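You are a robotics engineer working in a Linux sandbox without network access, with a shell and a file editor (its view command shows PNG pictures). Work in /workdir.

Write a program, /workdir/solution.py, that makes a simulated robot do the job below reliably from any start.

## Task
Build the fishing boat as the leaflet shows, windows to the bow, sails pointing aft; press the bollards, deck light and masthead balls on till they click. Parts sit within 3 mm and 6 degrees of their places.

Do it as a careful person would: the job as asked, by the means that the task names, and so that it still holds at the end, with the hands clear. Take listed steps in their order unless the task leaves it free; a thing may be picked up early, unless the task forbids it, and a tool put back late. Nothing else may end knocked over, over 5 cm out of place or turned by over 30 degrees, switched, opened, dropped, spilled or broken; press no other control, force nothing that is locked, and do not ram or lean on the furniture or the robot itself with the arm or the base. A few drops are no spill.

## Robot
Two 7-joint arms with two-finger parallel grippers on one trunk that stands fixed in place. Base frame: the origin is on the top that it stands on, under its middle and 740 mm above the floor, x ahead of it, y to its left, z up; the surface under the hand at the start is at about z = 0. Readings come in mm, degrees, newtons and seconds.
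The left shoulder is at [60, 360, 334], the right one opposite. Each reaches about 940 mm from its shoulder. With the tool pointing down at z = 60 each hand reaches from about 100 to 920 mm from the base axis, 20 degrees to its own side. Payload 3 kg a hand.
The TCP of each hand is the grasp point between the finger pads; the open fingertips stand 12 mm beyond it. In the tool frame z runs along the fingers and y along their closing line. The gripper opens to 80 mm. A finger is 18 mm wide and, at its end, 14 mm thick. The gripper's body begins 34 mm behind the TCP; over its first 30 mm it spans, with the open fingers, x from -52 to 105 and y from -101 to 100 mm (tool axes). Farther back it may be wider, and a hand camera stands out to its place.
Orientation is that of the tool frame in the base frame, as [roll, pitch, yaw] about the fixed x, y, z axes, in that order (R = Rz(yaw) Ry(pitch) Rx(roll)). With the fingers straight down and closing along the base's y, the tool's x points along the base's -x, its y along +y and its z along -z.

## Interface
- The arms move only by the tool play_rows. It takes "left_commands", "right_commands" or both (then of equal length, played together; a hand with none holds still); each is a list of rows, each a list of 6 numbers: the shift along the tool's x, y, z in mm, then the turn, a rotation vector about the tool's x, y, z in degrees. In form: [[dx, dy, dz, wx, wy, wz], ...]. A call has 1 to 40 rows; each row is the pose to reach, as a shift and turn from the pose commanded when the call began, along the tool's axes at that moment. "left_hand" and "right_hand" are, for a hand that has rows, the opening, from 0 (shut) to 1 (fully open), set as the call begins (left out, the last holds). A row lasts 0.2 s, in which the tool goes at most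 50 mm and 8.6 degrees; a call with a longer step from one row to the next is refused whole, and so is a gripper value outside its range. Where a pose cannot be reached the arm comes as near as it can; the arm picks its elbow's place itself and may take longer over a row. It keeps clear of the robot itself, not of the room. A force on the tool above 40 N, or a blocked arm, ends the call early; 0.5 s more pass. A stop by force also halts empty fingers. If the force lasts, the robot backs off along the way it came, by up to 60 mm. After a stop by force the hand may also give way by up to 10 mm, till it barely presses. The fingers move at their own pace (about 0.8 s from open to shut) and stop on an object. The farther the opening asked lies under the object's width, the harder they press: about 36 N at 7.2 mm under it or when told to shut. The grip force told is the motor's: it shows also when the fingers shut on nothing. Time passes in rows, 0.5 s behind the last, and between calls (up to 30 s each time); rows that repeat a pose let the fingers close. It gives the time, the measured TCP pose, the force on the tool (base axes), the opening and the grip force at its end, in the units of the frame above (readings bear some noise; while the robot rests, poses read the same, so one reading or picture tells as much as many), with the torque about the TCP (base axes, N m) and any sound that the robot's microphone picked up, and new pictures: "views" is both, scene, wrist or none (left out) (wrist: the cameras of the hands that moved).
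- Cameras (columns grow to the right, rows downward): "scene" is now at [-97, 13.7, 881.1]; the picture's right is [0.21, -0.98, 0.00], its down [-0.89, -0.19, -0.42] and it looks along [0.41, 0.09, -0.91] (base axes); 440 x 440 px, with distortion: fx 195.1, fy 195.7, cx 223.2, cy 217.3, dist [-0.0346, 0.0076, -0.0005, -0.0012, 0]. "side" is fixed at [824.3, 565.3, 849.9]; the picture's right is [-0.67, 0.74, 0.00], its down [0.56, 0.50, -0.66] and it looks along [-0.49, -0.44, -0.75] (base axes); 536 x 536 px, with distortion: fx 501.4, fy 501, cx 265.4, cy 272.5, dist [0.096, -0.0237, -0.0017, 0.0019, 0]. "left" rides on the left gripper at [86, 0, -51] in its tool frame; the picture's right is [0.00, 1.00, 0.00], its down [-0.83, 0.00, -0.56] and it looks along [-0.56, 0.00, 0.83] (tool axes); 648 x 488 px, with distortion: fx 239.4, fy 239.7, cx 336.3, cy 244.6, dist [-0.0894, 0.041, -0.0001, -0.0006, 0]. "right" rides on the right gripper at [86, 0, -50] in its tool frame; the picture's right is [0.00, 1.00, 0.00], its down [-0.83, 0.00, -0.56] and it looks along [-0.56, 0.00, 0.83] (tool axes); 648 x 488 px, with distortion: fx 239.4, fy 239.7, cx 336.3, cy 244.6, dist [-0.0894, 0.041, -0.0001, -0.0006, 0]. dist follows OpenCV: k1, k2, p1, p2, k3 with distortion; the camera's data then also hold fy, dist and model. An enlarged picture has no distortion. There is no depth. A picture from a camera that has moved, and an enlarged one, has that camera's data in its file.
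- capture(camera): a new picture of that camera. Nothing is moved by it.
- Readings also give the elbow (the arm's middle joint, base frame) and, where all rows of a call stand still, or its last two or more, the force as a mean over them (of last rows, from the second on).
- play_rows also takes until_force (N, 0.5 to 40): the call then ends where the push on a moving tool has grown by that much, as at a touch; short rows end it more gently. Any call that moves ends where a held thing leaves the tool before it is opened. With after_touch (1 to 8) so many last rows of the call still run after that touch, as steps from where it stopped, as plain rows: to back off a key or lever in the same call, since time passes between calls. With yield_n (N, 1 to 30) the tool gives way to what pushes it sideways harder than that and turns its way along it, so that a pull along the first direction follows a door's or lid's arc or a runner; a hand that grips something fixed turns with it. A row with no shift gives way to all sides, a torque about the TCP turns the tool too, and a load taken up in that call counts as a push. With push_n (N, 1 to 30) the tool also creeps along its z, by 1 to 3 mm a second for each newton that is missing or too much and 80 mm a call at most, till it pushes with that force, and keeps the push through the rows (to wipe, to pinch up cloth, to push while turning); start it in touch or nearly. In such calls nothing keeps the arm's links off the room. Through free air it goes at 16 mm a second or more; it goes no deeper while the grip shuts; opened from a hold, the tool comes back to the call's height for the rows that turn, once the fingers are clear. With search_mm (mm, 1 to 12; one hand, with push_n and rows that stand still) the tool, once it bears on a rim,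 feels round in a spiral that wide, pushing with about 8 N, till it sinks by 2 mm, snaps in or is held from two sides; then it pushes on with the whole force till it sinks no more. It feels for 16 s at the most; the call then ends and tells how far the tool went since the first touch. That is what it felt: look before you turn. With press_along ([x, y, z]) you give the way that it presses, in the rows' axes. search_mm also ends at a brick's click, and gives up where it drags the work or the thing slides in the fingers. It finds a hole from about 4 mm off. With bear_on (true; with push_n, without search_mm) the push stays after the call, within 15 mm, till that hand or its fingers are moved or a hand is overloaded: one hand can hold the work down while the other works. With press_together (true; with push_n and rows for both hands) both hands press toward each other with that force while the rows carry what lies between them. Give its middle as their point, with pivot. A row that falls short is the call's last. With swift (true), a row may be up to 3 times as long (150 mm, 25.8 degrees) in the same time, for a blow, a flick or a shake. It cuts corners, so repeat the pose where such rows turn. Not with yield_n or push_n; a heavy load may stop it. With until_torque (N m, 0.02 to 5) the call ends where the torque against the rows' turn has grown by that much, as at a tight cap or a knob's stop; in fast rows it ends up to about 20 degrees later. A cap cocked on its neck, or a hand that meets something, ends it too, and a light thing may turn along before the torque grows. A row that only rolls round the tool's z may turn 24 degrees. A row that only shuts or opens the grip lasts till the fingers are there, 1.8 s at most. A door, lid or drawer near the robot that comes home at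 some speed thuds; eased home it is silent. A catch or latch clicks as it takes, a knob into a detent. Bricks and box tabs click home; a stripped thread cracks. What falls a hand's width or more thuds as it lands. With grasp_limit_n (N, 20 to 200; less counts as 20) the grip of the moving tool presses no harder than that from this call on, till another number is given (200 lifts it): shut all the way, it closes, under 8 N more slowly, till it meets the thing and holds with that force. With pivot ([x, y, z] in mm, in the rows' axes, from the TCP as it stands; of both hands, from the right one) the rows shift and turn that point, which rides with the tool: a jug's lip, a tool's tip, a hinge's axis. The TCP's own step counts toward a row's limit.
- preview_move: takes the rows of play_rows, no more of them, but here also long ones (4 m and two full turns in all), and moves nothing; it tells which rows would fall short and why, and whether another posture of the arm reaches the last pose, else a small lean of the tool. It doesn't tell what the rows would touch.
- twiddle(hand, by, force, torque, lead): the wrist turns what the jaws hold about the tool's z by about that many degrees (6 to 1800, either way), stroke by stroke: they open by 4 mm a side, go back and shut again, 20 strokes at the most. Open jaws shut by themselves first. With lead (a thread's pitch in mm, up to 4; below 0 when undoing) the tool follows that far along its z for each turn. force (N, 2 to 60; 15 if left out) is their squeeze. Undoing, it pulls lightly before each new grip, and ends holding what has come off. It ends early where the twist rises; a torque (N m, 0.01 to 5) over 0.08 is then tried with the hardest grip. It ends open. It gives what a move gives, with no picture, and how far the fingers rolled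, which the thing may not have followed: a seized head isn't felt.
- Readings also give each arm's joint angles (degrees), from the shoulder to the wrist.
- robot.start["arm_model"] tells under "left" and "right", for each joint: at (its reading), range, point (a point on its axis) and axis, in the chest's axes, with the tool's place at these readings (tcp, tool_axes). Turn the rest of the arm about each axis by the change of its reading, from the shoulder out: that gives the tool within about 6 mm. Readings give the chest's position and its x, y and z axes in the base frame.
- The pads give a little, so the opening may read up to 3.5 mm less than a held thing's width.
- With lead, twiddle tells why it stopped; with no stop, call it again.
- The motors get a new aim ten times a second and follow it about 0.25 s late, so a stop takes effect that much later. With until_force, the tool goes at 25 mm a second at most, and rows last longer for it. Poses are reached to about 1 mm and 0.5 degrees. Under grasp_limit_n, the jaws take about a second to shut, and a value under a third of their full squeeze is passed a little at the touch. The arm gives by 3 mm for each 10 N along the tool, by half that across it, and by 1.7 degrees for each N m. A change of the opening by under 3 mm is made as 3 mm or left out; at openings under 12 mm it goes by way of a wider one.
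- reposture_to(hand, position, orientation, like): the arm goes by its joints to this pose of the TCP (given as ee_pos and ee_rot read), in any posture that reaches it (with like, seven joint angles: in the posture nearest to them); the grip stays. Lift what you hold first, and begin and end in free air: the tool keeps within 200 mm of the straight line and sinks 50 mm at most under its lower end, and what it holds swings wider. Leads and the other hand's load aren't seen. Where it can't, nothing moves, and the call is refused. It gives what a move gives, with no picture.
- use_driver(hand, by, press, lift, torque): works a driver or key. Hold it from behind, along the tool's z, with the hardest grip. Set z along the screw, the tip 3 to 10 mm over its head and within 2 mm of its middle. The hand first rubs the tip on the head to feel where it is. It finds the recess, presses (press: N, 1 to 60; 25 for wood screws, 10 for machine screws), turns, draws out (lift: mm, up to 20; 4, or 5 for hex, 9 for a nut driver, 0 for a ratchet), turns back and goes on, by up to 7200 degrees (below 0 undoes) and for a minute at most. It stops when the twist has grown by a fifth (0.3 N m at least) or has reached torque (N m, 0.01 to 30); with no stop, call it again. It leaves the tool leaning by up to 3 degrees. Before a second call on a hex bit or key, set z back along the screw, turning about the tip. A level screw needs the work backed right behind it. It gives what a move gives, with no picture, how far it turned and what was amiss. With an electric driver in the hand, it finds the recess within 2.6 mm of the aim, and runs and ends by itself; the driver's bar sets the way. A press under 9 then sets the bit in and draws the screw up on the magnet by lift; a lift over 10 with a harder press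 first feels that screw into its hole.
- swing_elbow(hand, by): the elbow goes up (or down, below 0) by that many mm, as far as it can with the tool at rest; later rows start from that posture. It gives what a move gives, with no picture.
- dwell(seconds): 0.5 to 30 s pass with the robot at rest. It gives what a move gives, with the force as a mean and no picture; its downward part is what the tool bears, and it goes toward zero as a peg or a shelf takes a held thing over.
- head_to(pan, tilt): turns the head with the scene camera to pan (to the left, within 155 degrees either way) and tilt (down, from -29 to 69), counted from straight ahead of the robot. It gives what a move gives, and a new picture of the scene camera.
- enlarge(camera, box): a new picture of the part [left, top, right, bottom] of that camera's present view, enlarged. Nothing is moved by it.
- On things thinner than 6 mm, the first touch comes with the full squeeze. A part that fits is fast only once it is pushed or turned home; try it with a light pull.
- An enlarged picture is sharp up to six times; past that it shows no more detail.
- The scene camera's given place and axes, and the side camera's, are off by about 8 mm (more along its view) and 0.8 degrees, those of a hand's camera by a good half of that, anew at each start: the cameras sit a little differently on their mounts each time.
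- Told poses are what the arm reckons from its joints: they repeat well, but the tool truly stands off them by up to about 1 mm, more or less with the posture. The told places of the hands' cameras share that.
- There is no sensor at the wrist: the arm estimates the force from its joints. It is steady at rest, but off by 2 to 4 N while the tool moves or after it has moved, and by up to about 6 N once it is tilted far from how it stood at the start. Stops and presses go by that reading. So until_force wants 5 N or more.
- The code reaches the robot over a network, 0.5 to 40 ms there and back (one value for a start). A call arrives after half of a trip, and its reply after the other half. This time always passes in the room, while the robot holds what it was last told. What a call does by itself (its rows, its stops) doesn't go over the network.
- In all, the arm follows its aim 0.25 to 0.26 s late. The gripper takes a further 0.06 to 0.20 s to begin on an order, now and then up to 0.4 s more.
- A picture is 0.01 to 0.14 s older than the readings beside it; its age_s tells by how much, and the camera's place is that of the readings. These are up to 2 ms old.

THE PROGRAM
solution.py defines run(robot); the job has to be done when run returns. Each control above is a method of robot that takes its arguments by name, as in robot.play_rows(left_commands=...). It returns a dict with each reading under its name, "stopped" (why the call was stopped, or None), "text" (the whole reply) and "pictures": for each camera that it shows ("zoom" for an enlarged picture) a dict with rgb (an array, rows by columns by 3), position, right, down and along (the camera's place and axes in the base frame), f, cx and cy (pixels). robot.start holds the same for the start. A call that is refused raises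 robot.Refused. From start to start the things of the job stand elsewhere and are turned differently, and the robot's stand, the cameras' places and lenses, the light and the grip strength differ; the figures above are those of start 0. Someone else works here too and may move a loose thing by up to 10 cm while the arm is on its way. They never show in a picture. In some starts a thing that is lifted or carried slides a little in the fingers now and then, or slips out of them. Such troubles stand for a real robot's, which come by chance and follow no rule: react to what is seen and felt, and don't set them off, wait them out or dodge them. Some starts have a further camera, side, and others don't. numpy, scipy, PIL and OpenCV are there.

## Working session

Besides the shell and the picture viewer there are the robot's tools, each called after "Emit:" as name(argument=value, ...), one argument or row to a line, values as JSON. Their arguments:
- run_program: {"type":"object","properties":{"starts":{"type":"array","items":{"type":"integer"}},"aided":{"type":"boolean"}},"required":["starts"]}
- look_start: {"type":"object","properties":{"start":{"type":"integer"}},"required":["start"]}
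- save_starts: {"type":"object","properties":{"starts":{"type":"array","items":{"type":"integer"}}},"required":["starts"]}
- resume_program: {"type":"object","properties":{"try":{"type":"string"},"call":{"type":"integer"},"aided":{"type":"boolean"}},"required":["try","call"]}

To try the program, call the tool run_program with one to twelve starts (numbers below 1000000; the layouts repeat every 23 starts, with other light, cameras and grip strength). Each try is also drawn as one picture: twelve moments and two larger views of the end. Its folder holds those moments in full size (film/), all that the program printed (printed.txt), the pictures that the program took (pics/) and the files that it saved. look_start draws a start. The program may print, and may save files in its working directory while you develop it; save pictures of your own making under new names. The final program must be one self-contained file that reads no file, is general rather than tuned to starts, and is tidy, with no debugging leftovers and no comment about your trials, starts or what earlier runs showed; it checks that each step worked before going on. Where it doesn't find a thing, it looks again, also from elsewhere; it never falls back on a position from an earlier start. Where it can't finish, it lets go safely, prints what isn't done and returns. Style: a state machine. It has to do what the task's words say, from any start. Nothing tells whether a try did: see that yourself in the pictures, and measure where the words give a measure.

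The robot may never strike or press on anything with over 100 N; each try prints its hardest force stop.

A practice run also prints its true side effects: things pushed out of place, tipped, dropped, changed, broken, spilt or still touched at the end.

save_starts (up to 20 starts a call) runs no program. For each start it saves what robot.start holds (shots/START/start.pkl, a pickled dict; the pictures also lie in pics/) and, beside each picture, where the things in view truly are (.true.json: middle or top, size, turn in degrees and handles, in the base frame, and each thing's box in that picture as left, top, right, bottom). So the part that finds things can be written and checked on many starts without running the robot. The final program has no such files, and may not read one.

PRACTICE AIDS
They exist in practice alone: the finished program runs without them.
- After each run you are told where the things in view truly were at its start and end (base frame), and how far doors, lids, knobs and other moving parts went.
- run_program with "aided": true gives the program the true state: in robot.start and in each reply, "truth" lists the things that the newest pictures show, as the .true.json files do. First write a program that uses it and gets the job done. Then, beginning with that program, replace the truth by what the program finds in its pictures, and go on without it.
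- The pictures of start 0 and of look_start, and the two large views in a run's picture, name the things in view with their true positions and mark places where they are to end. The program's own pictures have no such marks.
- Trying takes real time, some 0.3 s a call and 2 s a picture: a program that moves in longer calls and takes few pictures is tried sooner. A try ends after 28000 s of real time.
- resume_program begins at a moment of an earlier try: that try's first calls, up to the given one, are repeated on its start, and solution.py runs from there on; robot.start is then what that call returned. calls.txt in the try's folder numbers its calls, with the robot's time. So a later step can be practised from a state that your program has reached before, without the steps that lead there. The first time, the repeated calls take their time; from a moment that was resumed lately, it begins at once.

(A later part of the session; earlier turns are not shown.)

```bash
cd /workdir; cat > dev/n23.py <<'E'
exec(open('/workdir/dev/ev.py').read())
import re
OLD=[(11, 29, 0.55, 1, 0.12, 1)]; NEW=[(11,23,0.55,1,0.12,1),(11,29,0.72,1,0.12,1),(11,29,0.55,1,0.85,1)]
for run in runs(*A):
    out=[]
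    for l in open(rundir(run)+'/log.txt'):
        m=re.match(r'\[(\d+)\]\s+examine: orange (fish load|sail) \((\S+) (\S+) (\S+) .* cover (\S+) share (\S+)',l)
        if m and float(m[6])>.45 and float(m[7])>.3 and len(out)<7:
            b,h,v=stage(at(run,int(m[1]))); kind=STEPS[3].kind if m[2]!='sail' else ORANGE_SAIL
            if m[2]=='sail': continue
            v.screens=b.world.screens([*b.scout.loose(h),*b.world.clutter]); r=[]
            for P in (OLD,NEW):
                PALETTE['orange']=P; v._masks={}
                r.append(examine(v,kind,np.array([float(m[3]),float(m[4]),12.]),15,kind.rests[:1] if float(m[5])<1 else kind.rests,12*(float(m[4])>330)).cover)
            out.append('%s:%.0f/%.0f'%(m[1],100*r[0],100*r[1]))
    _print(run,' '.join(out),flush=True)
    builder.cache_clear(); calls_of.cache_clear(); looks.cache_clear()
E
timeout 560 python3 dev/n23.py 36 37 | paste - - 
```

```text
36_115 19:90/87 178:88/87	36_116 19:89/87 172:89/89
36_117 20:88/83 163:90/89	36_120 20:89/85 192:89/89
36_125 18:80/77 164:91/90	36_128 19:92/86 151:94/94
36_129 20:81/76 154:92/92	36_133 63:89/86 180:90/89
36_21 52:90/87 154:84/84 155:89/89	36_3 22:89/88 153:90/89
36_73 18:90/85 142:91/90	36_96 18:91/86 170:91/90 176:77/75 180:79/78
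37_144 20:91/85 167:91/89	37_145 50:90/84 149:90/87 169:53/0 177:55/0 188:55/0 204:70/0 219:73/0
37_146 36:90/88 207:90/90	37_147 52:91/89 200:92/90
37_149 19:90/78 159:90/86	37_150 50:89/86 172:90/90
37_153 20:91/88 543:49/0	37_154 51:91/82 171:91/89
37_155 53:90/88 163:90/90	37_157 17:90/84 153:92/91
37_158 19:89/85 144:91/90	37_160 58:87/85 182:86/86
```

```bash
cd /workdir; python3 - <<'E'
import sys; sys.path.insert(0,'dev'); from ed import *
sub('c_vision.py','''"orange": [(11, 29, 0.55, 1, 0.12, 1)],''','''"orange": [(11, 23, 0.55, 1, 0.12, 1), (11, 29, 0.72, 1, 0.12, 1), (11, 29, 0.55, 1, 0.8, 1)],''')
E
tail -8 runs/037_start160/log.txt | cut -c1-200; ls runs/037_start160; tail -3 runs/037_start160/calls.txt; cat runs/037_start160/printed.txt | tail -5 | cut -c1-300; grep -E "BLOCKED|EXC|STOPPED|FORCED|Not done" runs/037_start160/log.txt | cut -c1-130 | head; df -h /workdir | tail -1
```

```text
[678]   transfer: NONE 19.1s
[678]   transfer: NONE 1.5s
[678] BLOCKED no way to bring the orange sail to its place
[678] == give_up orange sail t=1068 m348
[678] == recover orange sail t=1068 m348
Not done: orange sail, fore masthead ball (no way to bring the orange sail to its place).
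[678] == finish orange sail t=1068 m348
[678]   find: right 1 legs p1.0 to [  0. -45.   0. 105.   0. 120. -45.] tcp [ 274. -360.  672.] 0.1s
calls.pkl
events.pkl
log.txt
pics
printed.txt
snaps.jsonl
solution.py
[349] FORCED DROP deck light (483.45 -393.65 67.72 | yaw 38.2 lean 94.1)
[351] BLOCKED a part slipped in the right hand
[607] FORCED DROP orange sail (340.80 -192.49 69.61 | yaw -115.7 lean 29.7)
[609] BLOCKED a part slipped in the right hand
[613] BLOCKED no way to bring the orange sail to its place
[643] BLOCKED no way to bring the orange sail to its place
[678] BLOCKED no way to bring the orange sail to its place
[678] BLOCKED no way to bring the orange sail to its place
[678] BLOCKED no way to bring the orange sail to its place
[678] BLOCKED no way to bring the orange sail to its place
/dev/vda        252G  5.8G   76G   8% /tail: cannot open 'runs/037_start160/calls.txt' for reading: No such file or directory
```

```bash
cd /workdir; bash dev/seg.sh 37_160 575 613 "==|transfer|find_again|identify|BLOCKED|FORCED" | cut -c1-150 | head -60; python3 dev/tt.py 37_160 540 700 "orange sail"; python3 dev/n5.py 37_160 607 613
```

```text
[581] == sight mast collar t=870 m311
[584] == aim mast collar t=871 m311
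[586] == set_on mast collar t=874 m311
[588] == let_go mast collar t=878 m311
[590] == check mast collar t=881 m311
[591] == plan orange sail t=881 m311
[591] transfer: right cost 12.4 (pick 7.9 place 3.8) w16/28 grip [-2.6 0 79.1] tilt 40 slant 40/40 q [ 66. 51. -4. 65. -12. 101. -22.] -> [ 91. -37. -
[591] == approach orange sail t=881 m311
[599] find_again: (387.21 177.75 12.00 | yaw -93.6 lean 0.6)
[599] == take orange sail t=904 m348
[605] == carry orange sail t=914 m348
[607] FORCED DROP orange sail (340.80 -192.49 69.61 | yaw -115.7 lean 29.7)
[609] BLOCKED a part slipped in the right hand
[609] == recover orange sail t=921 m348
[610] == search orange sail t=922 m348
[613] identify: [ 376.3 -279.1 12. ] r63
[613] == search orange sail t=924 m348
[613] == plan orange sail t=924 m348
[613] transfer: left cost 27.7 (pick 8.9 place 18.3) w51/63 grip [-16.8 -8.6 72. ] tilt 75 slant 15/75 q [ 60. 60. 15. 61. -24. 73. -34.] -> [ -15. 64
[613] transfer: NONE
[613] transfer: NONE
[613] transfer: ASIDE orange sail left cost 17.6 (pick 5.7 place 11.4) w51/63 grip [-16.9 -7.5 70.9][0, 0, 0, 0, 0, 0] tilt 90 slant 0/0 q [ 66. 50. 1
[613] transfer: left cost 26.7 (pick 7.8 place 18.4) w51/63 grip [-16.8 -8.6 72. ] tilt 75 slant 15/75 q [ 69. 45. -3. 86. -4. 63. -21.] -> [ -15. 64.
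[613] transfer: NONE
[613] transfer: NONE
[613] transfer: ASIDE orange sail left cost 18.1 (pick 5.7 place 11.9) w51/63 grip [-16.9 -7.5 70.9][0, 0, 0, 0, 0, 0] tilt 90 slant 0/0 q [ 66. 50. 1
[613] transfer: left cost 24.7 (pick 5.9 place 18.3) w51/63 grip [-16.9 -7.4 71. ] tilt 90 slant 0/90 q [ 65. 32. -1. 113. 1. 36. 63.] -> [ 21. 19. 41
[613] transfer: NONE
[613] transfer: NONE
[613] transfer: ASIDE orange sail left cost 18.4 (pick 5.7 place 12.2) w51/63 grip [-16.9 -7.5 70.9][0, 0, 0, 0, 0, 0] tilt 90 slant 0/0 q [ 66. 50. 1
[613] transfer: right cost 24.4 (pick 6.9 place 17.5) w51/63 grip [-16.9 -7.4 71. ] tilt 90 slant 0/90 q [ 20. 2. 2. 164. 0 14. -158.] -> [ 51. 0 -7. 
[613] transfer: NONE
[613] transfer: NONE
[613] transfer: ASIDE orange sail left cost 18.5 (pick 5.7 place 12.3) w51/63 grip [-16.9 -7.5 70.9][0, 0, 0, 0, 0, 0] tilt 90 slant 0/0 q [ 66. 50. 1
[613] transfer: right cost 22.5 (pick 5.6 place 16.9) w51/63 grip [-16.9 -7.4 71. ] tilt 90 slant 0/90 q [ 35. 7. -1. 156. 0 17. -57.] -> [ 51. 0 -7. 
[613] transfer: NONE
[613] transfer: NONE
[613] transfer: ASIDE orange sail left cost 18.8 (pick 5.7 place 12.6) w51/63 grip [-16.9 -7.5 70.9][0, 0, 0, 0, 0, 0] tilt 90 slant 0/0 q [ 66. 50. 1
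[613] transfer: right cost 22.4 (pick 5.5 place 16.9) w51/63 grip [-16.9 -7.4 71. ] tilt 90 slant 0/90 q [ 41. 9. -1. 153. 0 19. 39.] -> [ 51. 0 -7. 1
[613] transfer: NONE
[613] transfer: NONE
[613] transfer: ASIDE orange sail left cost 19.2 (pick 5.7 place 13.0) w51/63 grip [-16.9 -7.5 70.9][0, 0, 0, 0, 0, 0] tilt 90 slant 0/0 q [ 66. 50. 1
[613] transfer: right cost 22.5 (pick 5.6 place 16.9) w51/63 grip [-16.9 -7.4 71. ] tilt 90 slant 0/90 q [ 49. 8. -1. 153. 0 18. -73.] -> [ 51. 0 -7. 
[613] transfer: NONE
[613] transfer: NONE
[613] transfer: ASIDE orange sail left cost 19.6 (pick 5.7 place 13.4) w51/63 grip [-16.9 -7.5 70.9][0, 0, 0, 0, 0, 0] tilt 90 slant 0/0 q [ 66. 50. 1
[613] transfer: left cost 25.0 (pick 6.2 place 18.4) w51/63 grip [-16.9 -7.4 71. ] tilt 90 slant 0/90 q [63. 47. 6. 85. -6. 48. 71.] -> [ 21. 19. 41. 
[613] transfer: NONE
[613] transfer: NONE
[613] transfer: ASIDE orange sail left cost 19.6 (pick 5.7 place 13.5) w51/63 grip [-16.9 -7.5 70.9][0, 0, 0, 0, 0, 0] tilt 90 slant 0/0 q [ 66. 50. 1
[613] transfer: right cost 23.2 (pick 6.3 place 16.9) w51/63 grip [-16.9 -7.4 71. ] tilt 90 slant 0/90 q [ 56. 9. -1. 152. 1. 19. 24.] -> [ 51. 0 -7. 
[613] transfer: NONE
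[613] transfer: NONE
[613] transfer: ASIDE orange sail left cost 17.5 (pick 5.5 place 11.4) w51/63 grip [-16.9 -7.5 70.9][0, 0, 0, 0, 0, 0] tilt 90 slant 0/0 q [ 65. 38. 0
[613] transfer: right cost 23.8 (pick 6.9 place 16.9) w51/63 grip [-16.9 -7.4 71. ] tilt 90 slant 0/90 q [ 35. -2. -1. 169. 0 13. -56.] -> [ 51. 0 -7.
[613] transfer: NONE
[613] transfer: NONE
[613] transfer: ASIDE orange sail left cost 18.0 (pick 5.5 place 11.9) w51/63 grip [-16.9 -7.5 70.9][0, 0, 0, 0, 0, 0] tilt 90 slant 0/0 q [ 65. 38. 0
[613] transfer: left cost 27.1 (pick 7.2 place 19.5) w51/63 grip [-16.9 -7.4 71. ] tilt 90 slant 0/90 q [ 48. 48. 24. 88. -23. 49. -190.] -> [ 21. 19.
[613] transfer: NONE
37_160 540 orange s [389, 214, 54] y-94 t1 | 605 orange s [389, 214, 129] y-93 t1 | 606 orange s [397, -77, 89] y-112 t24 | 607 orange s [368, -149, 89] y-115 t30 | 608 orange s [380, -292, 5] y158 t90
[(613, ['w', 'identify'])]
```

```bash
cd /workdir; cat > dev/opt.py <<'E'
OPT['stop']=None
ATTEMPTS=30
OPT['drops']=[['winch drum','teal fish load','orange fish load','deckhouse','deckhouse'],['smokestack','wheelhouse','cabin roof','cabin roof','deck light'],['fore mast','aft mast','mast collar','orange sail','white sail','orange sail','white sail']]
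OPT['lift']=0.3
OPT['seed']=6
E
python3 build.py dev/tail.py dev/opt.py; python3 dev/lint.py; cp -r src bak/src_20; rm -rf runs/036_*/pics
```

```text
unused top []
```

Emit:
run_program(
  starts=[161,162,163,164,165,166,171,174,175,176,179,182],
  aided=true,
)

```text
start 161: the program ran to its end; ended at 1046 s after 720 calls; force stops 0; side effects: none; picture: runs/038_start161/film.png
truly, at the start (base frame, mm): boat hull middle [285.0, 39.0, 68.0], turned -90.0 degrees; deckhouse middle [132.0, -169.0, 13.0], turned -37.0 degrees; wheelhouse middle [432.0, -172.0, 16.0], turned -67.0 degrees; cabin roof middle [278.0, -305.0, 8.0], turned -59.0 degrees; red side lamp middle [362.0, 593.0, 9.0], turned -5.0 degrees; green side lamp middle [371.0, 528.0, 9.0], turned -174.0 degrees; smokestack middle [400.0, -322.0, 23.0], turned 97.0 degrees; teal fish load middle [105.0, -67.0, 12.0], turned -122.0 degrees; orange fish load middle [537.0, -184.0, 12.0], turned 130.0 degrees; winch drum middle [486.0, 61.0, 11.0], turned 165.0 degrees; mast middle [474.0, 205.0, 82.0], turned -88.0 degrees; orange sail middle [403.0, 239.0, 54.0], turned -88.0 degrees; mast middle [469.0, 355.0, 82.0], turned -88.0 degrees; white sail middle [399.0, 342.0, 48.0], turned -88.0 degrees; mast collar middle [390.0, 415.0, 8.0], turned -80.0 degrees; deck light middle [410.0, -95.0, 8.0], turned 17.0 degrees
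truly, at the end (base frame, mm): boat hull middle [285.0, 39.0, 68.0], turned -90.0 degrees; deckhouse middle [285.0, 107.0, 75.0], turned -90.0 degrees; wheelhouse middle [285.0, 83.0, 104.0], turned -90.0 degrees; cabin roof middle [285.0, 84.0, 128.0], turned -90.0 degrees; red side lamp middle [305.0, 84.0, 137.0], turned -94.0 degrees; green side lamp middle [264.0, 84.0, 137.0], turned 126.0 degrees; smokestack middle [285.0, 131.0, 111.0], turned 157.0 degrees; teal fish load middle [284.0, 28.0, 74.0], turned -90.0 degrees; orange fish load middle [285.0, -10.0, 74.0], turned 90.0 degrees; winch drum middle [285.0, -100.0, 73.0], turned 120.0 degrees; mast middle [285.0, -60.0, 132.0], turned -165.0 degrees; orange sail middle [284.0, -25.0, 143.0], turned -90.0 degrees; mast middle [285.0, 177.0, 132.0], turned -122.0 degrees; white sail middle [285.0, 202.0, 134.0], turned -91.0 degrees; mast collar middle [285.0, -62.0, 94.0], turned -170.0 degrees; deck light middle [285.0, 83.0, 139.0], turned -1.0 degrees
left 0 real 2114 | 4 [98] search: a part is nowhere to be seen; [238] take: a part slipped in the left hand; [390] carry: a part slipped in the left hand; [523] take: a part slipped in the left hand

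start 162: the program ran to its end; ended at 929 s after 720 calls; force stops 0; side effects: none; picture: runs/038_start162/film.png
truly, at the start (base frame, mm): boat hull middle [330.0, 69.0, 68.0], turned 89.0 degrees; deckhouse middle [82.0, -149.0, 13.0], turned 102.0 degrees; wheelhouse middle [243.0, -348.0, 16.0], turned 153.0 degrees; cabin roof middle [130.0, 91.0, 8.0], turned -104.0 degrees; red side lamp middle [494.0, 340.0, 9.0], turned 6.0 degrees; green side lamp middle [539.0, 441.0, 9.0], turned -77.0 degrees; smokestack middle [441.0, -44.0, 23.0], turned -34.0 degrees; teal fish load middle [455.0, -293.0, 12.0], turned 68.0 degrees; orange fish load middle [494.0, 33.0, 12.0], turned 107.0 degrees; winch drum middle [375.0, -221.0, 11.0], turned 99.0 degrees; mast middle [436.0, 346.0, 82.0], turned -89.0 degrees; orange sail middle [366.0, 381.0, 54.0], turned -89.0 degrees; mast middle [434.0, 496.0, 82.0], turned -89.0 degrees; white sail middle [364.0, 485.0, 48.0], turned -89.0 degrees; mast collar middle [472.0, 247.0, 8.0], turned 25.0 degrees; deck light middle [445.0, -214.0, 8.0], turned -63.0 degrees
truly, at the end (base frame, mm): boat hull middle [329.0, 69.0, 68.0], turned 89.0 degrees; deckhouse middle [328.0, 2.0, 75.0], turned -91.0 degrees; wheelhouse middle [328.0, 25.0, 104.0], turned 89.0 degrees; cabin roof middle [328.0, 25.0, 128.0], turned 89.0 degrees; red side lamp middle [307.0, 26.0, 137.0], turned 51.0 degrees; green side lamp middle [349.0, 24.0, 137.0], turned -78.0 degrees; smokestack middle [327.0, -22.0, 111.0], turned -17.0 degrees; teal fish load middle [329.0, 80.0, 74.0], turned 89.0 degrees; orange fish load middle [330.0, 117.0, 74.0], turned -91.0 degrees; winch drum middle [331.0, 208.0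, 73.0], turned 83.0 degrees; mast middle [331.0, 168.0, 132.0], turned -110.0 degrees; orange sail middle [330.0, 132.0, 143.0], turned 88.0 degrees; mast middle [327.0, -69.0, 132.0], turned -148.0 degrees; white sail middle [326.0, -93.0, 134.0], turned 89.0 degrees; mast collar middle [331.0, 170.0, 94.0], turned 23.0 degrees; deck light middle [328.0, 25.0, 139.0], turned 29.0 degrees
left 0 real 1912 | 3 [203] carry: a part slipped in the left hand; [270] carry: a part slipped in the right hand; [517] take: a part slipped in the left hand

start 163: the program ran to its end; ended at 1152 s after 793 calls; force stops 0; side effects: none; picture: runs/038_start163/film.png
truly, at the start (base frame, mm): boat hull middle [282.0, 99.0, 68.0], turned -88.0 degrees; deckhouse middle [138.0, -198.0, 13.0], turned 69.0 degrees; wheelhouse middle [260.0, -379.0, 16.0], turned -7.0 degrees; cabin roof middle [148.0, -36.0, 8.0], turned 168.0 degrees; red side lamp middle [265.0, 487.0, 9.0], turned 96.0 degrees; green side lamp middle [289.0, 374.0, 9.0], turned -94.0 degrees; smokestack middle [506.0, -252.0, 23.0], turned 171.0 degrees; teal fish load middle [247.0, -154.0, 12.0], turned -38.0 degrees; orange fish load middle [393.0, -54.0, 12.0], turned -159.0 degrees; winch drum middle [414.0, 94.0, 11.0], turned -105.0 degrees; mast middle [430.0, 359.0, 82.0], turned -92.0 degrees; orange sail middle [361.0, 397.0, 54.0], turned -92.0 degrees; mast middle [435.0, 509.0, 82.0], turned -92.0 degrees; white sail middle [365.0, 501.0, 48.0], turned -92.0 degrees; mast collar middle [215.0, 336.0, 8.0], turned 19.0 degrees; deck light middle [245.0, -223.0, 8.0], turned 83.0 degrees
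truly, at the end (base frame, mm): boat hull middle [282.0, 91.0, 68.0], turned -88.0 degrees; deckhouse middle [279.0, 159.0, 75.0], turned -87.0 degrees; wheelhouse middle [280.0, 135.0, 104.0], turned -87.0 degrees; cabin roof middle [280.0, 135.0, 128.0], turned 93.0 degrees; red side lamp middle [300.0, 136.0, 137.0], turned 67.0 degrees; green side lamp middle [259.0, 134.0, 137.0], turned -115.0 degrees; smokestack middle [278.0, 182.0, 111.0], turned 174.0 degrees; teal fish load middle [283.0, 81.0, 74.0], turned -88.0 degrees; orange fish load middle [284.0, 43.0, 74.0], turned 93.0 degrees; winch drum middle [288.0, -48.0, 73.0], turned -148.0 degrees; mast middle [286.0, -8.0, 132.0], turned -114.0 degrees; orange sail middle [284.0, 28.0, 143.0], turned -86.0 degrees; mast middle [276.0, 228.0, 132.0], turned -150.0 degrees; white sail middle [275.0, 252.0, 134.0], turned -87.0 degrees; mast collar middle [286.0, -9.0, 94.0], turned -10.0 degrees; deck light middle [280.0, 135.0, 139.0], turned 20.0 degrees
left 0 real 2365 | 4 [193] carry: a part slipped in the right hand; [362] carry: a part slipped in the left hand; [381] take: the fingers didn't get round the part; [510] take: a part slipped in the left hand

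start 164: the program ran to its end; ended at 1134 s after 701 calls; force stops 0; side effects: none; picture: runs/038_start164/film.png
truly, at the start (base frame, mm): boat hull middle [288.0, 55.0, 68.0], turned -90.0 degrees; deckhouse middle [217.0, -316.0, 13.0], turned 109.0 degrees; wheelhouse middle [456.0, -49.0, 16.0], turned 26.0 degrees; cabin roof middle [95.0, -175.0, 8.0], turned -119.0 degrees; red side lamp middle [429.0, 352.0, 9.0], turned 17.0 degrees; green side lamp middle [176.0, 403.0, 9.0], turned -78.0 degrees; smokestack middle [451.0, -247.0, 23.0], turned 58.0 degrees; teal fish load middle [429.0, -143.0, 12.0], turned -3.0 degrees; orange fish load middle [408.0, 70.0, 12.0], turned 96.0 degrees; winch drum middle [278.0, -207.0, 11.0], turned -127.0 degrees; mast middle [363.0, 430.0, 82.0], turned -66.0 degrees; orange sail middle [284.0, 434.0, 54.0], turned -66.0 degrees; mast middle [301.0, 567.0, 82.0], turned -66.0 degrees; white sail middle [242.0, 529.0, 48.0], turned -66.0 degrees; mast collar middle [491.0, 255.0, 8.0], turned -74.0 degrees; deck light middle [81.0, 43.0, 8.0], turned -80.0 degrees
truly, at the end (base frame, mm): boat hull middle [288.0, 55.0, 68.0], turned -89.0 degrees; deckhouse middle [287.0, 123.0, 75.0], turned 91.0 degrees; wheelhouse middle [287.0, 99.0, 104.0], turned -89.0 degrees; cabin roof middle [287.0, 99.0, 128.0], turned 91.0 degrees; red side lamp middle [308.0, 99.0, 137.0], turned -73.0 degrees; green side lamp middle [267.0, 99.0, 137.0], turned -21.0 degrees; smokestack middle [287.0, 146.0, 111.0], turned 134.0 degrees; teal fish load middle [288.0, 44.0, 74.0], turned 90.0 degrees; orange fish load middle [288.0, 5.0, 74.0], turned 91.0 degrees; winch drum middle [289.0, -84.0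, 73.0], turned 159.0 degrees; mast middle [289.0, -46.0, 132.0], turned -106.0 degrees; orange sail middle [377.0, -5.0, 5.0], turned 20.0 degrees; mast middle [286.0, 193.0, 132.0], turned -150.0 degrees; white sail middle [286.0, 217.0, 134.0], turned -89.0 degrees; mast collar middle [289.0, -47.0, 94.0], turned -90.0 degrees; deck light middle [287.0, 99.0, 139.0], turned 167.0 degrees
left 2 real 2625 | 15 [699] plan: no way to bring the orange sail to its place; [699] plan: no way to bring the orange sail to its place; [699] plan: no way to bring the orange sail to its place; [699] plan: no way to bring the orange sail to its place

start 165: the program ran to its end; ended at 1670 s after 928 calls; force stops 0; side effects: none; picture: runs/038_start165/film.png
truly, at the start (base frame, mm): boat hull middle [223.0, 17.0, 68.0], turned -103.0 degrees; deckhouse middle [260.0, -296.0, 13.0], turned -148.0 degrees; wheelhouse middle [18.0, -147.0, 16.0], turned -131.0 degrees; cabin roof middle [421.0, -183.0, 8.0], turned -1.0 degrees; red side lamp middle [169.0, 243.0, 9.0], turned -1.0 degrees; smokestack middle [374.0, -10.0, 23.0], turned 39.0 degrees; teal fish load middle [250.0, -388.0, 12.0], turned 104.0 degrees; orange fish load middle [494.0, -175.0, 12.0], turned 157.0 degrees; winch drum middle [398.0, -259.0, 11.0], turned -18.0 degrees; mast middle [448.0, 264.0, 82.0], turned -94.0 degrees; orange sail middle [380.0, 304.0, 54.0], turned -94.0 degrees; mast middle [458.0, 413.0, 82.0], turned -94.0 degrees; white sail middle [388.0, 408.0, 48.0], turned -94.0 degrees; mast collar middle [236.0, 397.0, 8.0], turned -71.0 degrees; deck light middle [166.0, -383.0, 8.0], turned -143.0 degrees; bollard middle [406.0, 30.0, 9.0], turned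 0.0 degrees
truly, at the end (base frame, mm): boat hull middle [223.0, 18.0, 68.0], turned -103.0 degrees; deckhouse middle [239.0, 84.0, 75.0], turned -104.0 degrees; wheelhouse middle [233.0, 60.0, 104.0], turned -103.0 degrees; cabin roof middle [433.0, 123.0, 8.0], turned -81.0 degrees; red side lamp middle [169.0, 243.0, 9.0], turned -1.0 degrees; smokestack middle [244.0, 106.0, 111.0], turned 40.0 degrees; teal fish load middle [220.0, 7.0, 74.0], turned 76.0 degrees; orange fish load middle [212.0, -30.0, 74.0], turned -103.0 degrees; winch drum middle [190.0, -118.0, 73.0], turned -106.0 degrees; mast middle [199.0, -79.0, 132.0], turned -163.0 degrees; orange sail middle [207.0, -45.0, 143.0], turned -102.0 degrees; mast middle [255.0, 151.0, 132.0], turned -142.0 degrees; white sail middle [249.0, 581.0, 5.0], turned -165.0 degrees; mast collar middle [199.0, -81.0, 94.0], turned -88.0 degrees; deck light middle [166.0, -383.0, 8.0], turned -143.0 degrees; bollard middle [287.0, 172.0, 71.0], turned -14.0 degrees
left 6 real 3310 | 18 [926] plan: no way to bring the white sail to its place; [926] plan: no way to bring the cabin roof to its place; [926] plan: no way to bring the cabin roof to its place; [926] plan: no way to bring the cabin roof to its place

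start 166: the program ran to its end; ended at 1248 s after 880 calls; force stops 0; side effects: none; picture: runs/038_start166/film.png
truly, at the start (base frame, mm): boat hull middle [304.0, 110.0, 68.0], turned -93.0 degrees; deckhouse middle [130.0, -29.0, 13.0], turned -3.0 degrees; wheelhouse middle [405.0, -197.0, 16.0], turned -21.0 degrees; cabin roof middle [419.0, -394.0, 8.0], turned 33.0 degrees; red side lamp middle [644.0, 330.0, 9.0], turned 0.0 degrees; green side lamp middle [198.0, 187.0, 9.0], turned -30.0 degrees; smokestack middle [506.0, -307.0, 23.0], turned 29.0 degrees; teal fish load middle [420.0, 49.0, 12.0], turned -123.0 degrees; orange fish load middle [131.0, -169.0, 12.0], turned 93.0 degrees; winch drum middle [148.0, 84.0, 11.0], turned 167.0 degrees; mast middle [363.0, 383.0, 82.0], turned -94.0 degrees; orange sail middle [296.0, 424.0, 54.0], turned -94.0 degrees; mast middle [374.0, 533.0, 82.0], turned -94.0 degrees; white sail middle [303.0, 528.0, 48.0], turned -94.0 degrees; mast collar middle [521.0, 353.0, 8.0], turned 143.0 degrees; deck light middle [270.0, -122.0, 8.0], turned 99.0 degrees
truly, at the end (base frame, mm): boat hull middle [304.0, 110.0, 68.0], turned -93.0 degrees; deckhouse middle [307.0, 177.0, 75.0], turned 87.0 degrees; wheelhouse middle [306.0, 154.0, 104.0], turned -93.0 degrees; cabin roof middle [306.0, 154.0, 128.0], turned 87.0 degrees; red side lamp middle [327.0, 154.0, 137.0], turned -78.0 degrees; green side lamp middle [285.0, 155.0, 137.0], turned -47.0 degrees; smokestack middle [308.0, 201.0, 111.0], turned 102.0 degrees; teal fish load middle [303.0, 99.0, 74.0], turned -92.0 degrees; orange fish load middle [300.0, 62.0, 74.0], turned -93.0 degrees; winch drum middle [296.0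, -29.0, 73.0], turned 75.0 degrees; mast middle [299.0, 11.0, 132.0], turned -31.0 degrees; orange sail middle [301.0, 46.0, 143.0], turned -94.0 degrees; mast middle [311.0, 248.0, 132.0], turned -106.0 degrees; white sail middle [311.0, 272.0, 134.0], turned -90.0 degrees; mast collar middle [299.0, 9.0, 94.0], turned 125.0 degrees; deck light middle [306.0, 154.0, 139.0], turned -40.0 degrees
left 0 real 2787 | 3 [266] carry: a part slipped in the right hand; [457] take: a part slipped in the right hand; [736] take: a part slipped in the right hand

start 171: the program ran to its end; ended at 1004 s after 731 calls; force stops 0; side effects: none; picture: runs/038_start171/film.png
truly, at the start (base frame, mm): boat hull middle [285.0, -110.0, 68.0], turned -90.0 degrees; deckhouse middle [343.0, -579.0, 13.0], turned 71.0 degrees; wheelhouse middle [425.0, -244.0, 16.0], turned 72.0 degrees; cabin roof middle [90.0, -233.0, 8.0], turned 14.0 degrees; red side lamp middle [163.0, -12.0, 9.0], turned 150.0 degrees; green side lamp middle [338.0, 114.0, 9.0], turned -166.0 degrees; smokestack middle [375.0, -425.0, 23.0], turned -120.0 degrees; teal fish load middle [407.0, -23.0, 12.0], turned 40.0 degrees; orange fish load middle [313.0, -340.0, 12.0], turned 82.0 degrees; winch drum middle [426.0, -314.0, 11.0], turned 84.0 degrees; mast middle [389.0, 191.0, 82.0], turned -77.0 degrees; orange sail middle [313.0, 210.0, 54.0], turned -77.0 degrees; mast middle [356.0, 337.0, 82.0], turned -77.0 degrees; white sail middle [290.0, 312.0, 48.0], turned -77.0 degrees; mast collar middle [575.0, 186.0, 8.0], turned 80.0 degrees; deck light middle [248.0, -491.0, 8.0], turned -114.0 degrees
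truly, at the end (base frame, mm): boat hull middle [285.0, -110.0, 68.0], turned -90.0 degrees; deckhouse middle [286.0, -42.0, 75.0], turned 90.0 degrees; wheelhouse middle [286.0, -66.0, 104.0], turned -90.0 degrees; cabin roof middle [286.0, -66.0, 128.0], turned 89.0 degrees; red side lamp middle [306.0, -66.0, 137.0], turned 16.0 degrees; green side lamp middle [265.0, -65.0, 137.0], turned -111.0 degrees; smokestack middle [285.0, -19.0, 111.0], turned -89.0 degrees; teal fish load middle [286.0, -121.0, 74.0], turned -90.0 degrees; orange fish load middle [286.0, -160.0, 74.0], turned -90.0 degrees; winch drum middle [286.0, -249.0, 73.0], turned 84.0 degrees; mast middle [286.0, -209.0, 132.0], turned -140.0 degrees; orange sail middle [287.0, -173.0, 143.0], turned -91.0 degrees; mast middle [285.0, 28.0, 132.0], turned -74.0 degrees; white sail middle [286.0, 52.0, 134.0], turned -91.0 degrees; mast collar middle [286.0, -211.0, 94.0], turned 64.0 degrees; deck light middle [285.0, -66.0, 139.0], turned 0.0 degrees
left 0 real 2141 | 4 [62] take: the part is not where it was; [167] carry: a part slipped in the left hand; [286] carry: a part slipped in the left hand; [550] take: a part slipped in the right hand

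start 174: the program ran to its end; ended at 1179 s after 754 calls; force stops 0; side effects: none; picture: runs/038_start174/film.png
truly, at the start (base frame, mm): boat hull middle [285.0, -11.0, 68.0], turned -90.0 degrees; deckhouse middle [273.0, -457.0, 13.0], turned -104.0 degrees; wheelhouse middle [388.0, -214.0, 16.0], turned -150.0 degrees; cabin roof middle [398.0, -114.0, 8.0], turned 87.0 degrees; red side lamp middle [114.0, -28.0, 9.0], turned 122.0 degrees; green side lamp middle [221.0, 343.0, 9.0], turned 119.0 degrees; smokestack middle [423.0, -290.0, 23.0], turned 166.0 degrees; teal fish load middle [235.0, -312.0, 12.0], turned -103.0 degrees; orange fish load middle [492.0, -184.0, 12.0], turned 180.0 degrees; winch drum middle [58.0, -113.0, 11.0], turned -57.0 degrees; mast middle [456.0, 275.0, 82.0], turned -101.0 degrees; orange sail middle [395.0, 323.0, 54.0], turned -101.0 degrees; mast middle [485.0, 422.0, 82.0], turned -101.0 degrees; white sail middle [415.0, 425.0, 48.0], turned -101.0 degrees; mast collar middle [166.0, 128.0, 8.0], turned -72.0 degrees; deck light middle [126.0, -98.0, 8.0], turned 5.0 degrees
truly, at the end (base frame, mm): boat hull middle [285.0, -10.0, 68.0], turned -90.0 degrees; deckhouse middle [284.0, 57.0, 75.0], turned 90.0 degrees; wheelhouse middle [285.0, 33.0, 104.0], turned -89.0 degrees; cabin roof middle [285.0, 34.0, 128.0], turned 90.0 degrees; red side lamp middle [306.0, 34.0, 137.0], turned 167.0 degrees; green side lamp middle [265.0, 34.0, 137.0], turned 165.0 degrees; smokestack middle [285.0, 81.0, 111.0], turned -149.0 degrees; teal fish load middle [284.0, -22.0, 74.0], turned 91.0 degrees; orange fish load middle [285.0, -59.0, 74.0], turned -90.0 degrees; winch drum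 middle [285.0, -150.0, 73.0], turned -103.0 degrees; mast middle [285.0, -110.0, 132.0], turned -166.0 degrees; orange sail middle [285.0, -75.0, 143.0], turned -90.0 degrees; mast middle [285.0, 127.0, 132.0], turned -135.0 degrees; white sail middle [285.0, 151.0, 133.0], turned -89.0 degrees; mast collar middle [285.0, -112.0, 94.0], turned 63.0 degrees; deck light middle [285.0, 33.0, 139.0], turned -13.0 degrees
left 0 real 2619 | 3 [193] carry: a part slipped in the right hand; [444] carry: a part slipped in the left hand; [536] carry: a part slipped in the left hand

start 175: the program ran to its end; ended at 679 s after 426 calls; force stops 0; side effects: none; picture: runs/038_start175/film.png
truly, at the start (base frame, mm): boat hull middle [278.0, 78.0, 68.0], turned 91.0 degrees; deckhouse middle [142.0, -100.0, 13.0], turned 151.0 degrees; wheelhouse middle [143.0, -235.0, 16.0], turned 135.0 degrees; cabin roof middle [108.0, 106.0, 8.0], turned 20.0 degrees; red side lamp middle [385.0, 103.0, 9.0], turned -5.0 degrees; green side lamp middle [472.0, 308.0, 9.0], turned -137.0 degrees; smokestack middle [385.0, -42.0, 23.0], turned 3.0 degrees; teal fish load middle [299.0, -388.0, 12.0], turned 144.0 degrees; orange fish load middle [354.0, -160.0, 12.0], turned -59.0 degrees; winch drum middle [470.0, -132.0, 11.0], turned -129.0 degrees; mast middle [363.0, 346.0, 82.0], turned -68.0 degrees; orange sail middle [285.0, 353.0, 54.0], turned -68.0 degrees; mast middle [307.0, 485.0, 82.0], turned -68.0 degrees; white sail middle [246.0, 449.0, 48.0], turned -68.0 degrees; mast collar middle [117.0, 225.0, 8.0], turned -17.0 degrees; deck light middle [401.0, 28.0, 8.0], turned 89.0 degrees
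truly, at the end (base frame, mm): boat hull middle [278.0, 78.0, 68.0], turned 91.0 degrees; deckhouse middle [280.0, 10.0, 75.0], turned -89.0 degrees; wheelhouse middle [279.0, 34.0, 104.0], turned 91.0 degrees; cabin roof middle [354.0, -258.0, 23.0], turned 29.0 degrees; red side lamp middle [385.0, 103.0, 9.0], turned -5.0 degrees; green side lamp middle [472.0, 308.0, 9.0], turned -137.0 degrees; smokestack middle [280.0, -13.0, 111.0], turned 3.0 degrees; teal fish load middle [279.0, 89.0, 74.0], turned -88.0 degrees; orange fish load middle [278.0, 127.0, 74.0], turned 89.0 degrees; winch drum middle [276.0, 217.0, 73.0], turned -67.0 degrees; mast middle [363.0, 346.0, 82.0], turned -68.0 degrees; orange sail middle [285.0, 353.0, 54.0], turned -68.0 degrees; mast middle [307.0, 485.0, 82.0], turned -68.0 degrees; white sail middle [246.0, 449.0, 48.0], turned -68.0 degrees; mast collar middle [117.0, 225.0, 8.0], turned -17.0 degrees; deck light middle [401.0, 28.0, 8.0], turned 89.0 degrees
left 11 real 1602 | 16 [406] set_aside: something lies where the part was to be set down; [410] set_aside: something lies where the part was to be set down; [414] set_aside: something lies where the part was to be set down; [418] set_aside: something lies where the part was to be set down

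start 176: the program ran to its end; ended at 1067 s after 714 calls; force stops 0; side effects: none; picture: runs/038_start176/film.png
truly, at the start (base frame, mm): boat hull middle [268.0, 93.0, 68.0], turned -96.0 degrees; deckhouse middle [209.0, -266.0, 13.0], turned 116.0 degrees; wheelhouse middle [225.0, -166.0, 16.0], turned -6.0 degrees; cabin roof middle [315.0, -393.0, 8.0], turned 175.0 degrees; red side lamp middle [378.0, 45.0, 9.0], turned -175.0 degrees; green side lamp middle [263.0, 454.0, 9.0], turned 68.0 degrees; smokestack middle [72.0, -52.0, 23.0], turned -66.0 degrees; teal fish load middle [475.0, -65.0, 12.0], turned -49.0 degrees; orange fish load middle [410.0, -222.0, 12.0], turned -121.0 degrees; winch drum middle [445.0, 78.0, 11.0], turned 164.0 degrees; mast middle [481.0, 364.0, 82.0], turned -106.0 degrees; orange sail middle [423.0, 417.0, 54.0], turned -106.0 degrees; mast middle [521.0, 508.0, 82.0], turned -106.0 degrees; white sail middle [451.0, 517.0, 48.0], turned -106.0 degrees; mast collar middle [152.0, 146.0, 8.0], turned 5.0 degrees; deck light middle [63.0, -109.0, 8.0], turned 172.0 degrees
truly, at the end (base frame, mm): boat hull middle [303.0, 94.0, 68.0], turned -114.0 degrees; deckhouse middle [209.0, -266.0, 13.0], turned 116.0 degrees; wheelhouse middle [225.0, -166.0, 16.0], turned -6.0 degrees; cabin roof middle [315.0, -393.0, 8.0], turned 175.0 degrees; red side lamp middle [378.0, 45.0, 9.0], turned -175.0 degrees; green side lamp middle [263.0, 454.0, 9.0], turned 68.0 degrees; smokestack middle [72.0, -52.0, 23.0], turned -66.0 degrees; teal fish load middle [475.0, -65.0, 12.0], turned -49.0 degrees; orange fish load middle [410.0, -222.0, 12.0], turned -121.0 degrees; winch drum middle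 [240.0, -17.0, 73.0], turned -157.0 degrees; mast middle [481.0, 364.0, 82.0], turned -106.0 degrees; orange sail middle [423.0, 417.0, 54.0], turned -106.0 degrees; mast middle [521.0, 508.0, 82.0], turned -106.0 degrees; white sail middle [451.0, 517.0, 48.0], turned -106.0 degrees; mast collar middle [152.0, 146.0, 8.0], turned 5.0 degrees; deck light middle [63.0, -109.0, 8.0], turned 172.0 degrees
left 19 real 2860 | 5 [306] search: a part is nowhere to be seen; [444] search: a part is nowhere to be seen; [580] search: a part is nowhere to be seen; [712] search: a part is nowhere to be seen

start 179: the program ran to its end; ended at 1180 s after 809 calls; force stops 0; side effects: none; picture: runs/038_start179/film.png
truly, at the start (base frame, mm): boat hull middle [195.0, 75.0, 68.0], turned 62.0 degrees; deckhouse middle [479.0, -138.0, 13.0], turned 93.0 degrees; wheelhouse middle [439.0, -321.0, 16.0], turned 87.0 degrees; cabin roof middle [444.0, -417.0, 8.0], turned 73.0 degrees; red side lamp middle [366.0, 126.0, 9.0], turned 80.0 degrees; green side lamp middle [391.0, 237.0, 9.0], turned -151.0 degrees; smokestack middle [151.0, -152.0, 23.0], turned -17.0 degrees; teal fish load middle [97.0, -201.0, 12.0], turned -13.0 degrees; orange fish load middle [229.0, -230.0, 12.0], turned 102.0 degrees; winch drum middle [632.0, -158.0, 11.0], turned 164.0 degrees; mast middle [339.0, 328.0, 82.0], turned -80.0 degrees; orange sail middle [264.0, 351.0, 54.0], turned -80.0 degrees; mast middle [314.0, 476.0, 82.0], turned -80.0 degrees; white sail middle [247.0, 454.0, 48.0], turned -80.0 degrees; mast collar middle [528.0, 348.0, 8.0], turned -134.0 degrees; deck light middle [303.0, -499.0, 8.0], turned -166.0 degrees
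truly, at the end (base frame, mm): boat hull middle [196.0, 74.0, 68.0], turned 62.0 degrees; deckhouse middle [165.0, 15.0, 75.0], turned -118.0 degrees; wheelhouse middle [176.0, 35.0, 104.0], turned 62.0 degrees; cabin roof middle [175.0, 35.0, 128.0], turned -118.0 degrees; red side lamp middle [157.0, 45.0, 137.0], turned 53.0 degrees; green side lamp middle [193.0, 25.0, 137.0], turned -179.0 degrees; smokestack middle [153.0, -6.0, 111.0], turned 17.0 degrees; teal fish load middle [202.0, 85.0, 74.0], turned 62.0 degrees; orange fish load middle [219.0, 118.0, 74.0], turned -118.0 degrees; winch drum middle [261.0, 198.0, 73.0], turned -179.0 degrees; mast middle [242.0, 162.0, 132.0], turned -91.0 degrees; orange sail middle [227.0, 130.0, 143.0], turned 63.0 degrees; mast middle [132.0, -48.0, 132.0], turned -104.0 degrees; white sail middle [121.0, -69.0, 133.0], turned 62.0 degrees; mast collar middle [243.0, 164.0, 94.0], turned 97.0 degrees; deck light middle [175.0, 36.0, 139.0], turned -9.0 degrees
left 0 real 2536 | 4 [167] take: a part slipped in the left hand; [363] take: a part slipped in the right hand; [557] take: the part is not where it was; [577] take: a part slipped in the left hand

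start 182: the program ran to its end; ended at 978 s after 661 calls; force stops 0; side effects: none; picture: runs/038_start182/film.png
truly, at the start (base frame, mm): boat hull middle [285.0, -10.0, 68.0], turned -90.0 degrees; deckhouse middle [324.0, -380.0, 13.0], turned 140.0 degrees; wheelhouse middle [155.0, -133.0, 16.0], turned -6.0 degrees; cabin roof middle [188.0, -298.0, 8.0], turned -132.0 degrees; red side lamp middle [182.0, 188.0, 9.0], turned 84.0 degrees; green side lamp middle [254.0, 422.0, 9.0], turned 134.0 degrees; smokestack middle [377.0, -106.0, 23.0], turned -129.0 degrees; teal fish load middle [459.0, 52.0, 12.0], turned -166.0 degrees; orange fish load middle [605.0, -228.0, 12.0], turned -40.0 degrees; winch drum middle [310.0, -244.0, 11.0], turned -105.0 degrees; mast middle [390.0, 233.0, 82.0], turned -117.0 degrees; orange sail middle [345.0, 298.0, 54.0], turned -117.0 degrees; mast middle [460.0, 366.0, 82.0], turned -117.0 degrees; white sail middle [393.0, 390.0, 48.0], turned -117.0 degrees; mast collar middle [206.0, 262.0, 8.0], turned 87.0 degrees; deck light middle [195.0, -186.0, 8.0], turned 57.0 degrees
truly, at the end (base frame, mm): boat hull middle [285.0, -10.0, 68.0], turned -90.0 degrees; deckhouse middle [285.0, 57.0, 75.0], turned -90.0 degrees; wheelhouse middle [285.0, 34.0, 104.0], turned -90.0 degrees; cabin roof middle [285.0, 34.0, 128.0], turned 89.0 degrees; red side lamp middle [305.0, 33.0, 137.0], turned 84.0 degrees; green side lamp middle [264.0, 34.0, 137.0], turned -166.0 degrees; smokestack middle [285.0, 81.0, 111.0], turned -48.0 degrees; teal fish load middle [285.0, -21.0, 74.0], turned -90.0 degrees; orange fish load middle [285.0, -60.0, 74.0], turned -90.0 degrees; winch drum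 middle [284.0, -150.0, 73.0], turned -120.0 degrees; mast middle [286.0, -110.0, 132.0], turned -78.0 degrees; orange sail middle [286.0, -74.0, 143.0], turned -90.0 degrees; mast middle [285.0, 126.0, 132.0], turned -102.0 degrees; white sail middle [331.0, 205.0, 8.0], turned 116.0 degrees; mast collar middle [285.0, -112.0, 94.0], turned 73.0 degrees; deck light middle [285.0, 34.0, 139.0], turned 15.0 degrees
left 2 real 2229 | 8 [659] plan: no way to bring the white sail to its place; [659] plan: no way to bring the white sail to its place; [659] plan: no way to bring the white sail to its place; [659] plan: no way to bring the white sail to its place
```

```bash
cd /workdir; for s in 176 175 165 164 182; do echo == $s; grep -E "BLOCKED|EXC|STOPPED|FORCED" runs/038_start$s/log.txt | cut -c1-120 | awk '{k=$0; sub(/^ *\[[0-9]+\]/,"",k); if(k!=l)print; l=k}' | head -9; done; bash dev/seg.sh 38_176 60 200 "==|find_again|next_t|measure_fitted|measure_seat|snap" | cut -c1-130 | head -60
```

```text
== 176
[98] FORCED DROP winch drum (245.62 -31.53 112.39 | yaw 110.1 lean 0.5)
[100] BLOCKED a part slipped in the right hand
[306] BLOCKED a part is nowhere to be seen
== 175
[69] FORCED DROP winch drum (469.29 -132.02 67.98 | yaw 14.8 lean 0.1)
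[71] BLOCKED a part slipped in the right hand
[334] FORCED DROP cabin roof (320.99 56.44 266.61 | yaw -54.6 lean 22.0)
[336] BLOCKED a part slipped in the right hand
[360] BLOCKED something lies where the part was to be set down
== 165
[183] FORCED DROP teal fish load (250.54 -388.75 55.52 | yaw 104.2 lean 0.0)
[185] BLOCKED a part slipped in the right hand
[316] FORCED DROP cabin roof (421.08 -183.16 35.73 | yaw -1.3 lean 0.2)
[318] BLOCKED a part slipped in the right hand
   [337] STOPPED reposture_to stopped (right hand): the held thing left the tool; the commanded pose is now the measured
[337] BLOCKED a part slipped in the right hand
[363] BLOCKED no way to bring the cabin roof to its place
[433] BLOCKED a part slipped in the left hand
[490] BLOCKED no way to bring the cabin roof to its place
== 164
[145] FORCED DROP orange fish load (288.17 4.96 111.65 | yaw 90.8 lean 0.0)
[147] BLOCKED a part slipped in the right hand
[192] BLOCKED the grip missed the part
[215] BLOCKED something lies where the part was to be set down
[304] FORCED DROP cabin roof (150.25 -130.23 103.93 | yaw 49.0 lean 4.3)
[306] BLOCKED a part slipped in the right hand
[493] BLOCKED no way to bring the green side lamp to its place
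[583] FORCED DROP orange sail (357.97 200.30 325.65 | yaw -74.4 lean 14.2)
[585] BLOCKED a part slipped in the right hand
== 182
[207] FORCED DROP deckhouse (382.81 -151.10 118.39 | yaw -144.2 lean 2.9)
[209] BLOCKED a part slipped in the right hand
[260] FORCED DROP smokestack (376.81 -105.70 59.93 | yaw -0.2 lean 0.1)
[262] BLOCKED a part slipped in the right hand
[600] FORCED DROP white sail (286.39 125.90 226.27 | yaw -90.7 lean 0.6)
[602] BLOCKED a part slipped in the right hand
[623] BLOCKED no way to bring the white sail to its place
[66] == search winch drum t=131 m332
[68] == search winch drum t=133 m332
[68] == survey winch drum t=133 m332
[68] == plan winch drum t=133 m332
[68] == approach winch drum t=133 m332
[73] find_again: (159.91 287.69 0.00 | yaw 0 lean 0)
[73] == take winch drum t=167 m332
[79] == carry winch drum t=176 m332
[83] == set_aside winch drum t=181 m332
[87] == plan winch drum t=189 m332
[87] == approach winch drum t=189 m332
[91] find_again: (444.99 76.97 0.00 | yaw 0 lean 0)
[91] == take winch drum t=194 m332
[97] == carry winch drum t=202 m332
[100] == recover winch drum t=206 m332
[101] == search winch drum t=207 m332
[101] next_target: [250. -10. 0.] missing ['winch drum']
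[104] measure_fitted: 1 cover 0.89 share 0.26 off [0.01, -0.04, -0.01] [0, 0, 0]
[104] == search winch drum t=209 m332
[104] next_target: [280. 40. 0.] missing ['winch drum']
[107] measure_fitted: 1 cover 0.93 share 0.20 off [0.04, 0.05, -0.01] [0, 0, 0]
[107] == search winch drum t=212 m332
[107] next_target: [270. 90. 0.] missing ['winch drum']
[110] measure_fitted: 1 cover 0.94 share 0.22 off [0.1, -0.13, 0] [0, 0, 0]
[110] == search winch drum t=214 m332
[110] next_target: [290. -40. 0.] missing ['winch drum']
[113] measure_fitted: 1 cover 0.88 share 0.23 off [-0.02, 0.11, 0] [0, 0, 0]
[113] == search winch drum t=217 m332
[113] next_target: [310. 120. 0.] missing ['winch drum']
[116] measure_fitted: 1 cover 0.95 share 0.20 off [0, 0.03, 0.01] [0, 0, 0]
[116] == search winch drum t=220 m332
[116] next_target: [220. 30. 0.] missing ['winch drum']
[119] measure_fitted: 1 cover 0.94 share 0.17 off [-0.04, 0.01, 0.01] [0, 0, 0]
[119] == search winch drum t=222 m332
[119] next_target: [240. -60. 0.] missing ['winch drum']
[122] measure_fitted: 1 cover 0.86 share 0.27 off [-0.02, -0.05, 0.01] [0, 0, 0]
[122] == search winch drum t=224 m332
[122] next_target: [320. 200. 0.] missing ['winch drum']
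[125] == search winch drum t=228 m332
[125] next_target: [440. 400. 0.] missing ['winch drum']
[129] == search winch drum t=235 m332
[129] next_target: [330. 50. 0.] missing ['winch drum']
[133] measure_fitted: 1 cover 0.95 share 0.23 off [0, -0.08, -0.01] [0, 0, 0]
[133] == search winch drum t=239 m332
[133] next_target: [480. 430. 0.] missing ['winch drum']
[136] == search winch drum t=243 m332
[136] next_target: [440. 350. 0.] missing ['winch drum']
[138] == search winch drum t=245 m332
[138] next_target: [370. 190. 0.] missing ['winch drum']
[141] measure_fitted: 1 cover 0.92 share 0.28 off [0, -0.17, -0.04] [0, 0, 0]
[142] == search winch drum t=248 m332
[142] == plan winch drum t=248 m332
[142] == approach winch drum t=248 m332
[146] find_again: None
[146] == search winch drum t=268 m332
[146] next_target: [260. 10. 0.] missing ['winch drum']
[149] measure_fitted: 1 cover 0.95 share 0.20 off [0.08, 0, 0.03] [0, 0, 0]
[149] == search winch drum t=271 m332
[149] next_target: [290. 50. 0.] missing ['winch drum']
[152] measure_fitted: 1 cover 0.95 share 0.20 off [0.02, -0.03, 0.01] [0, 0, 0]
```

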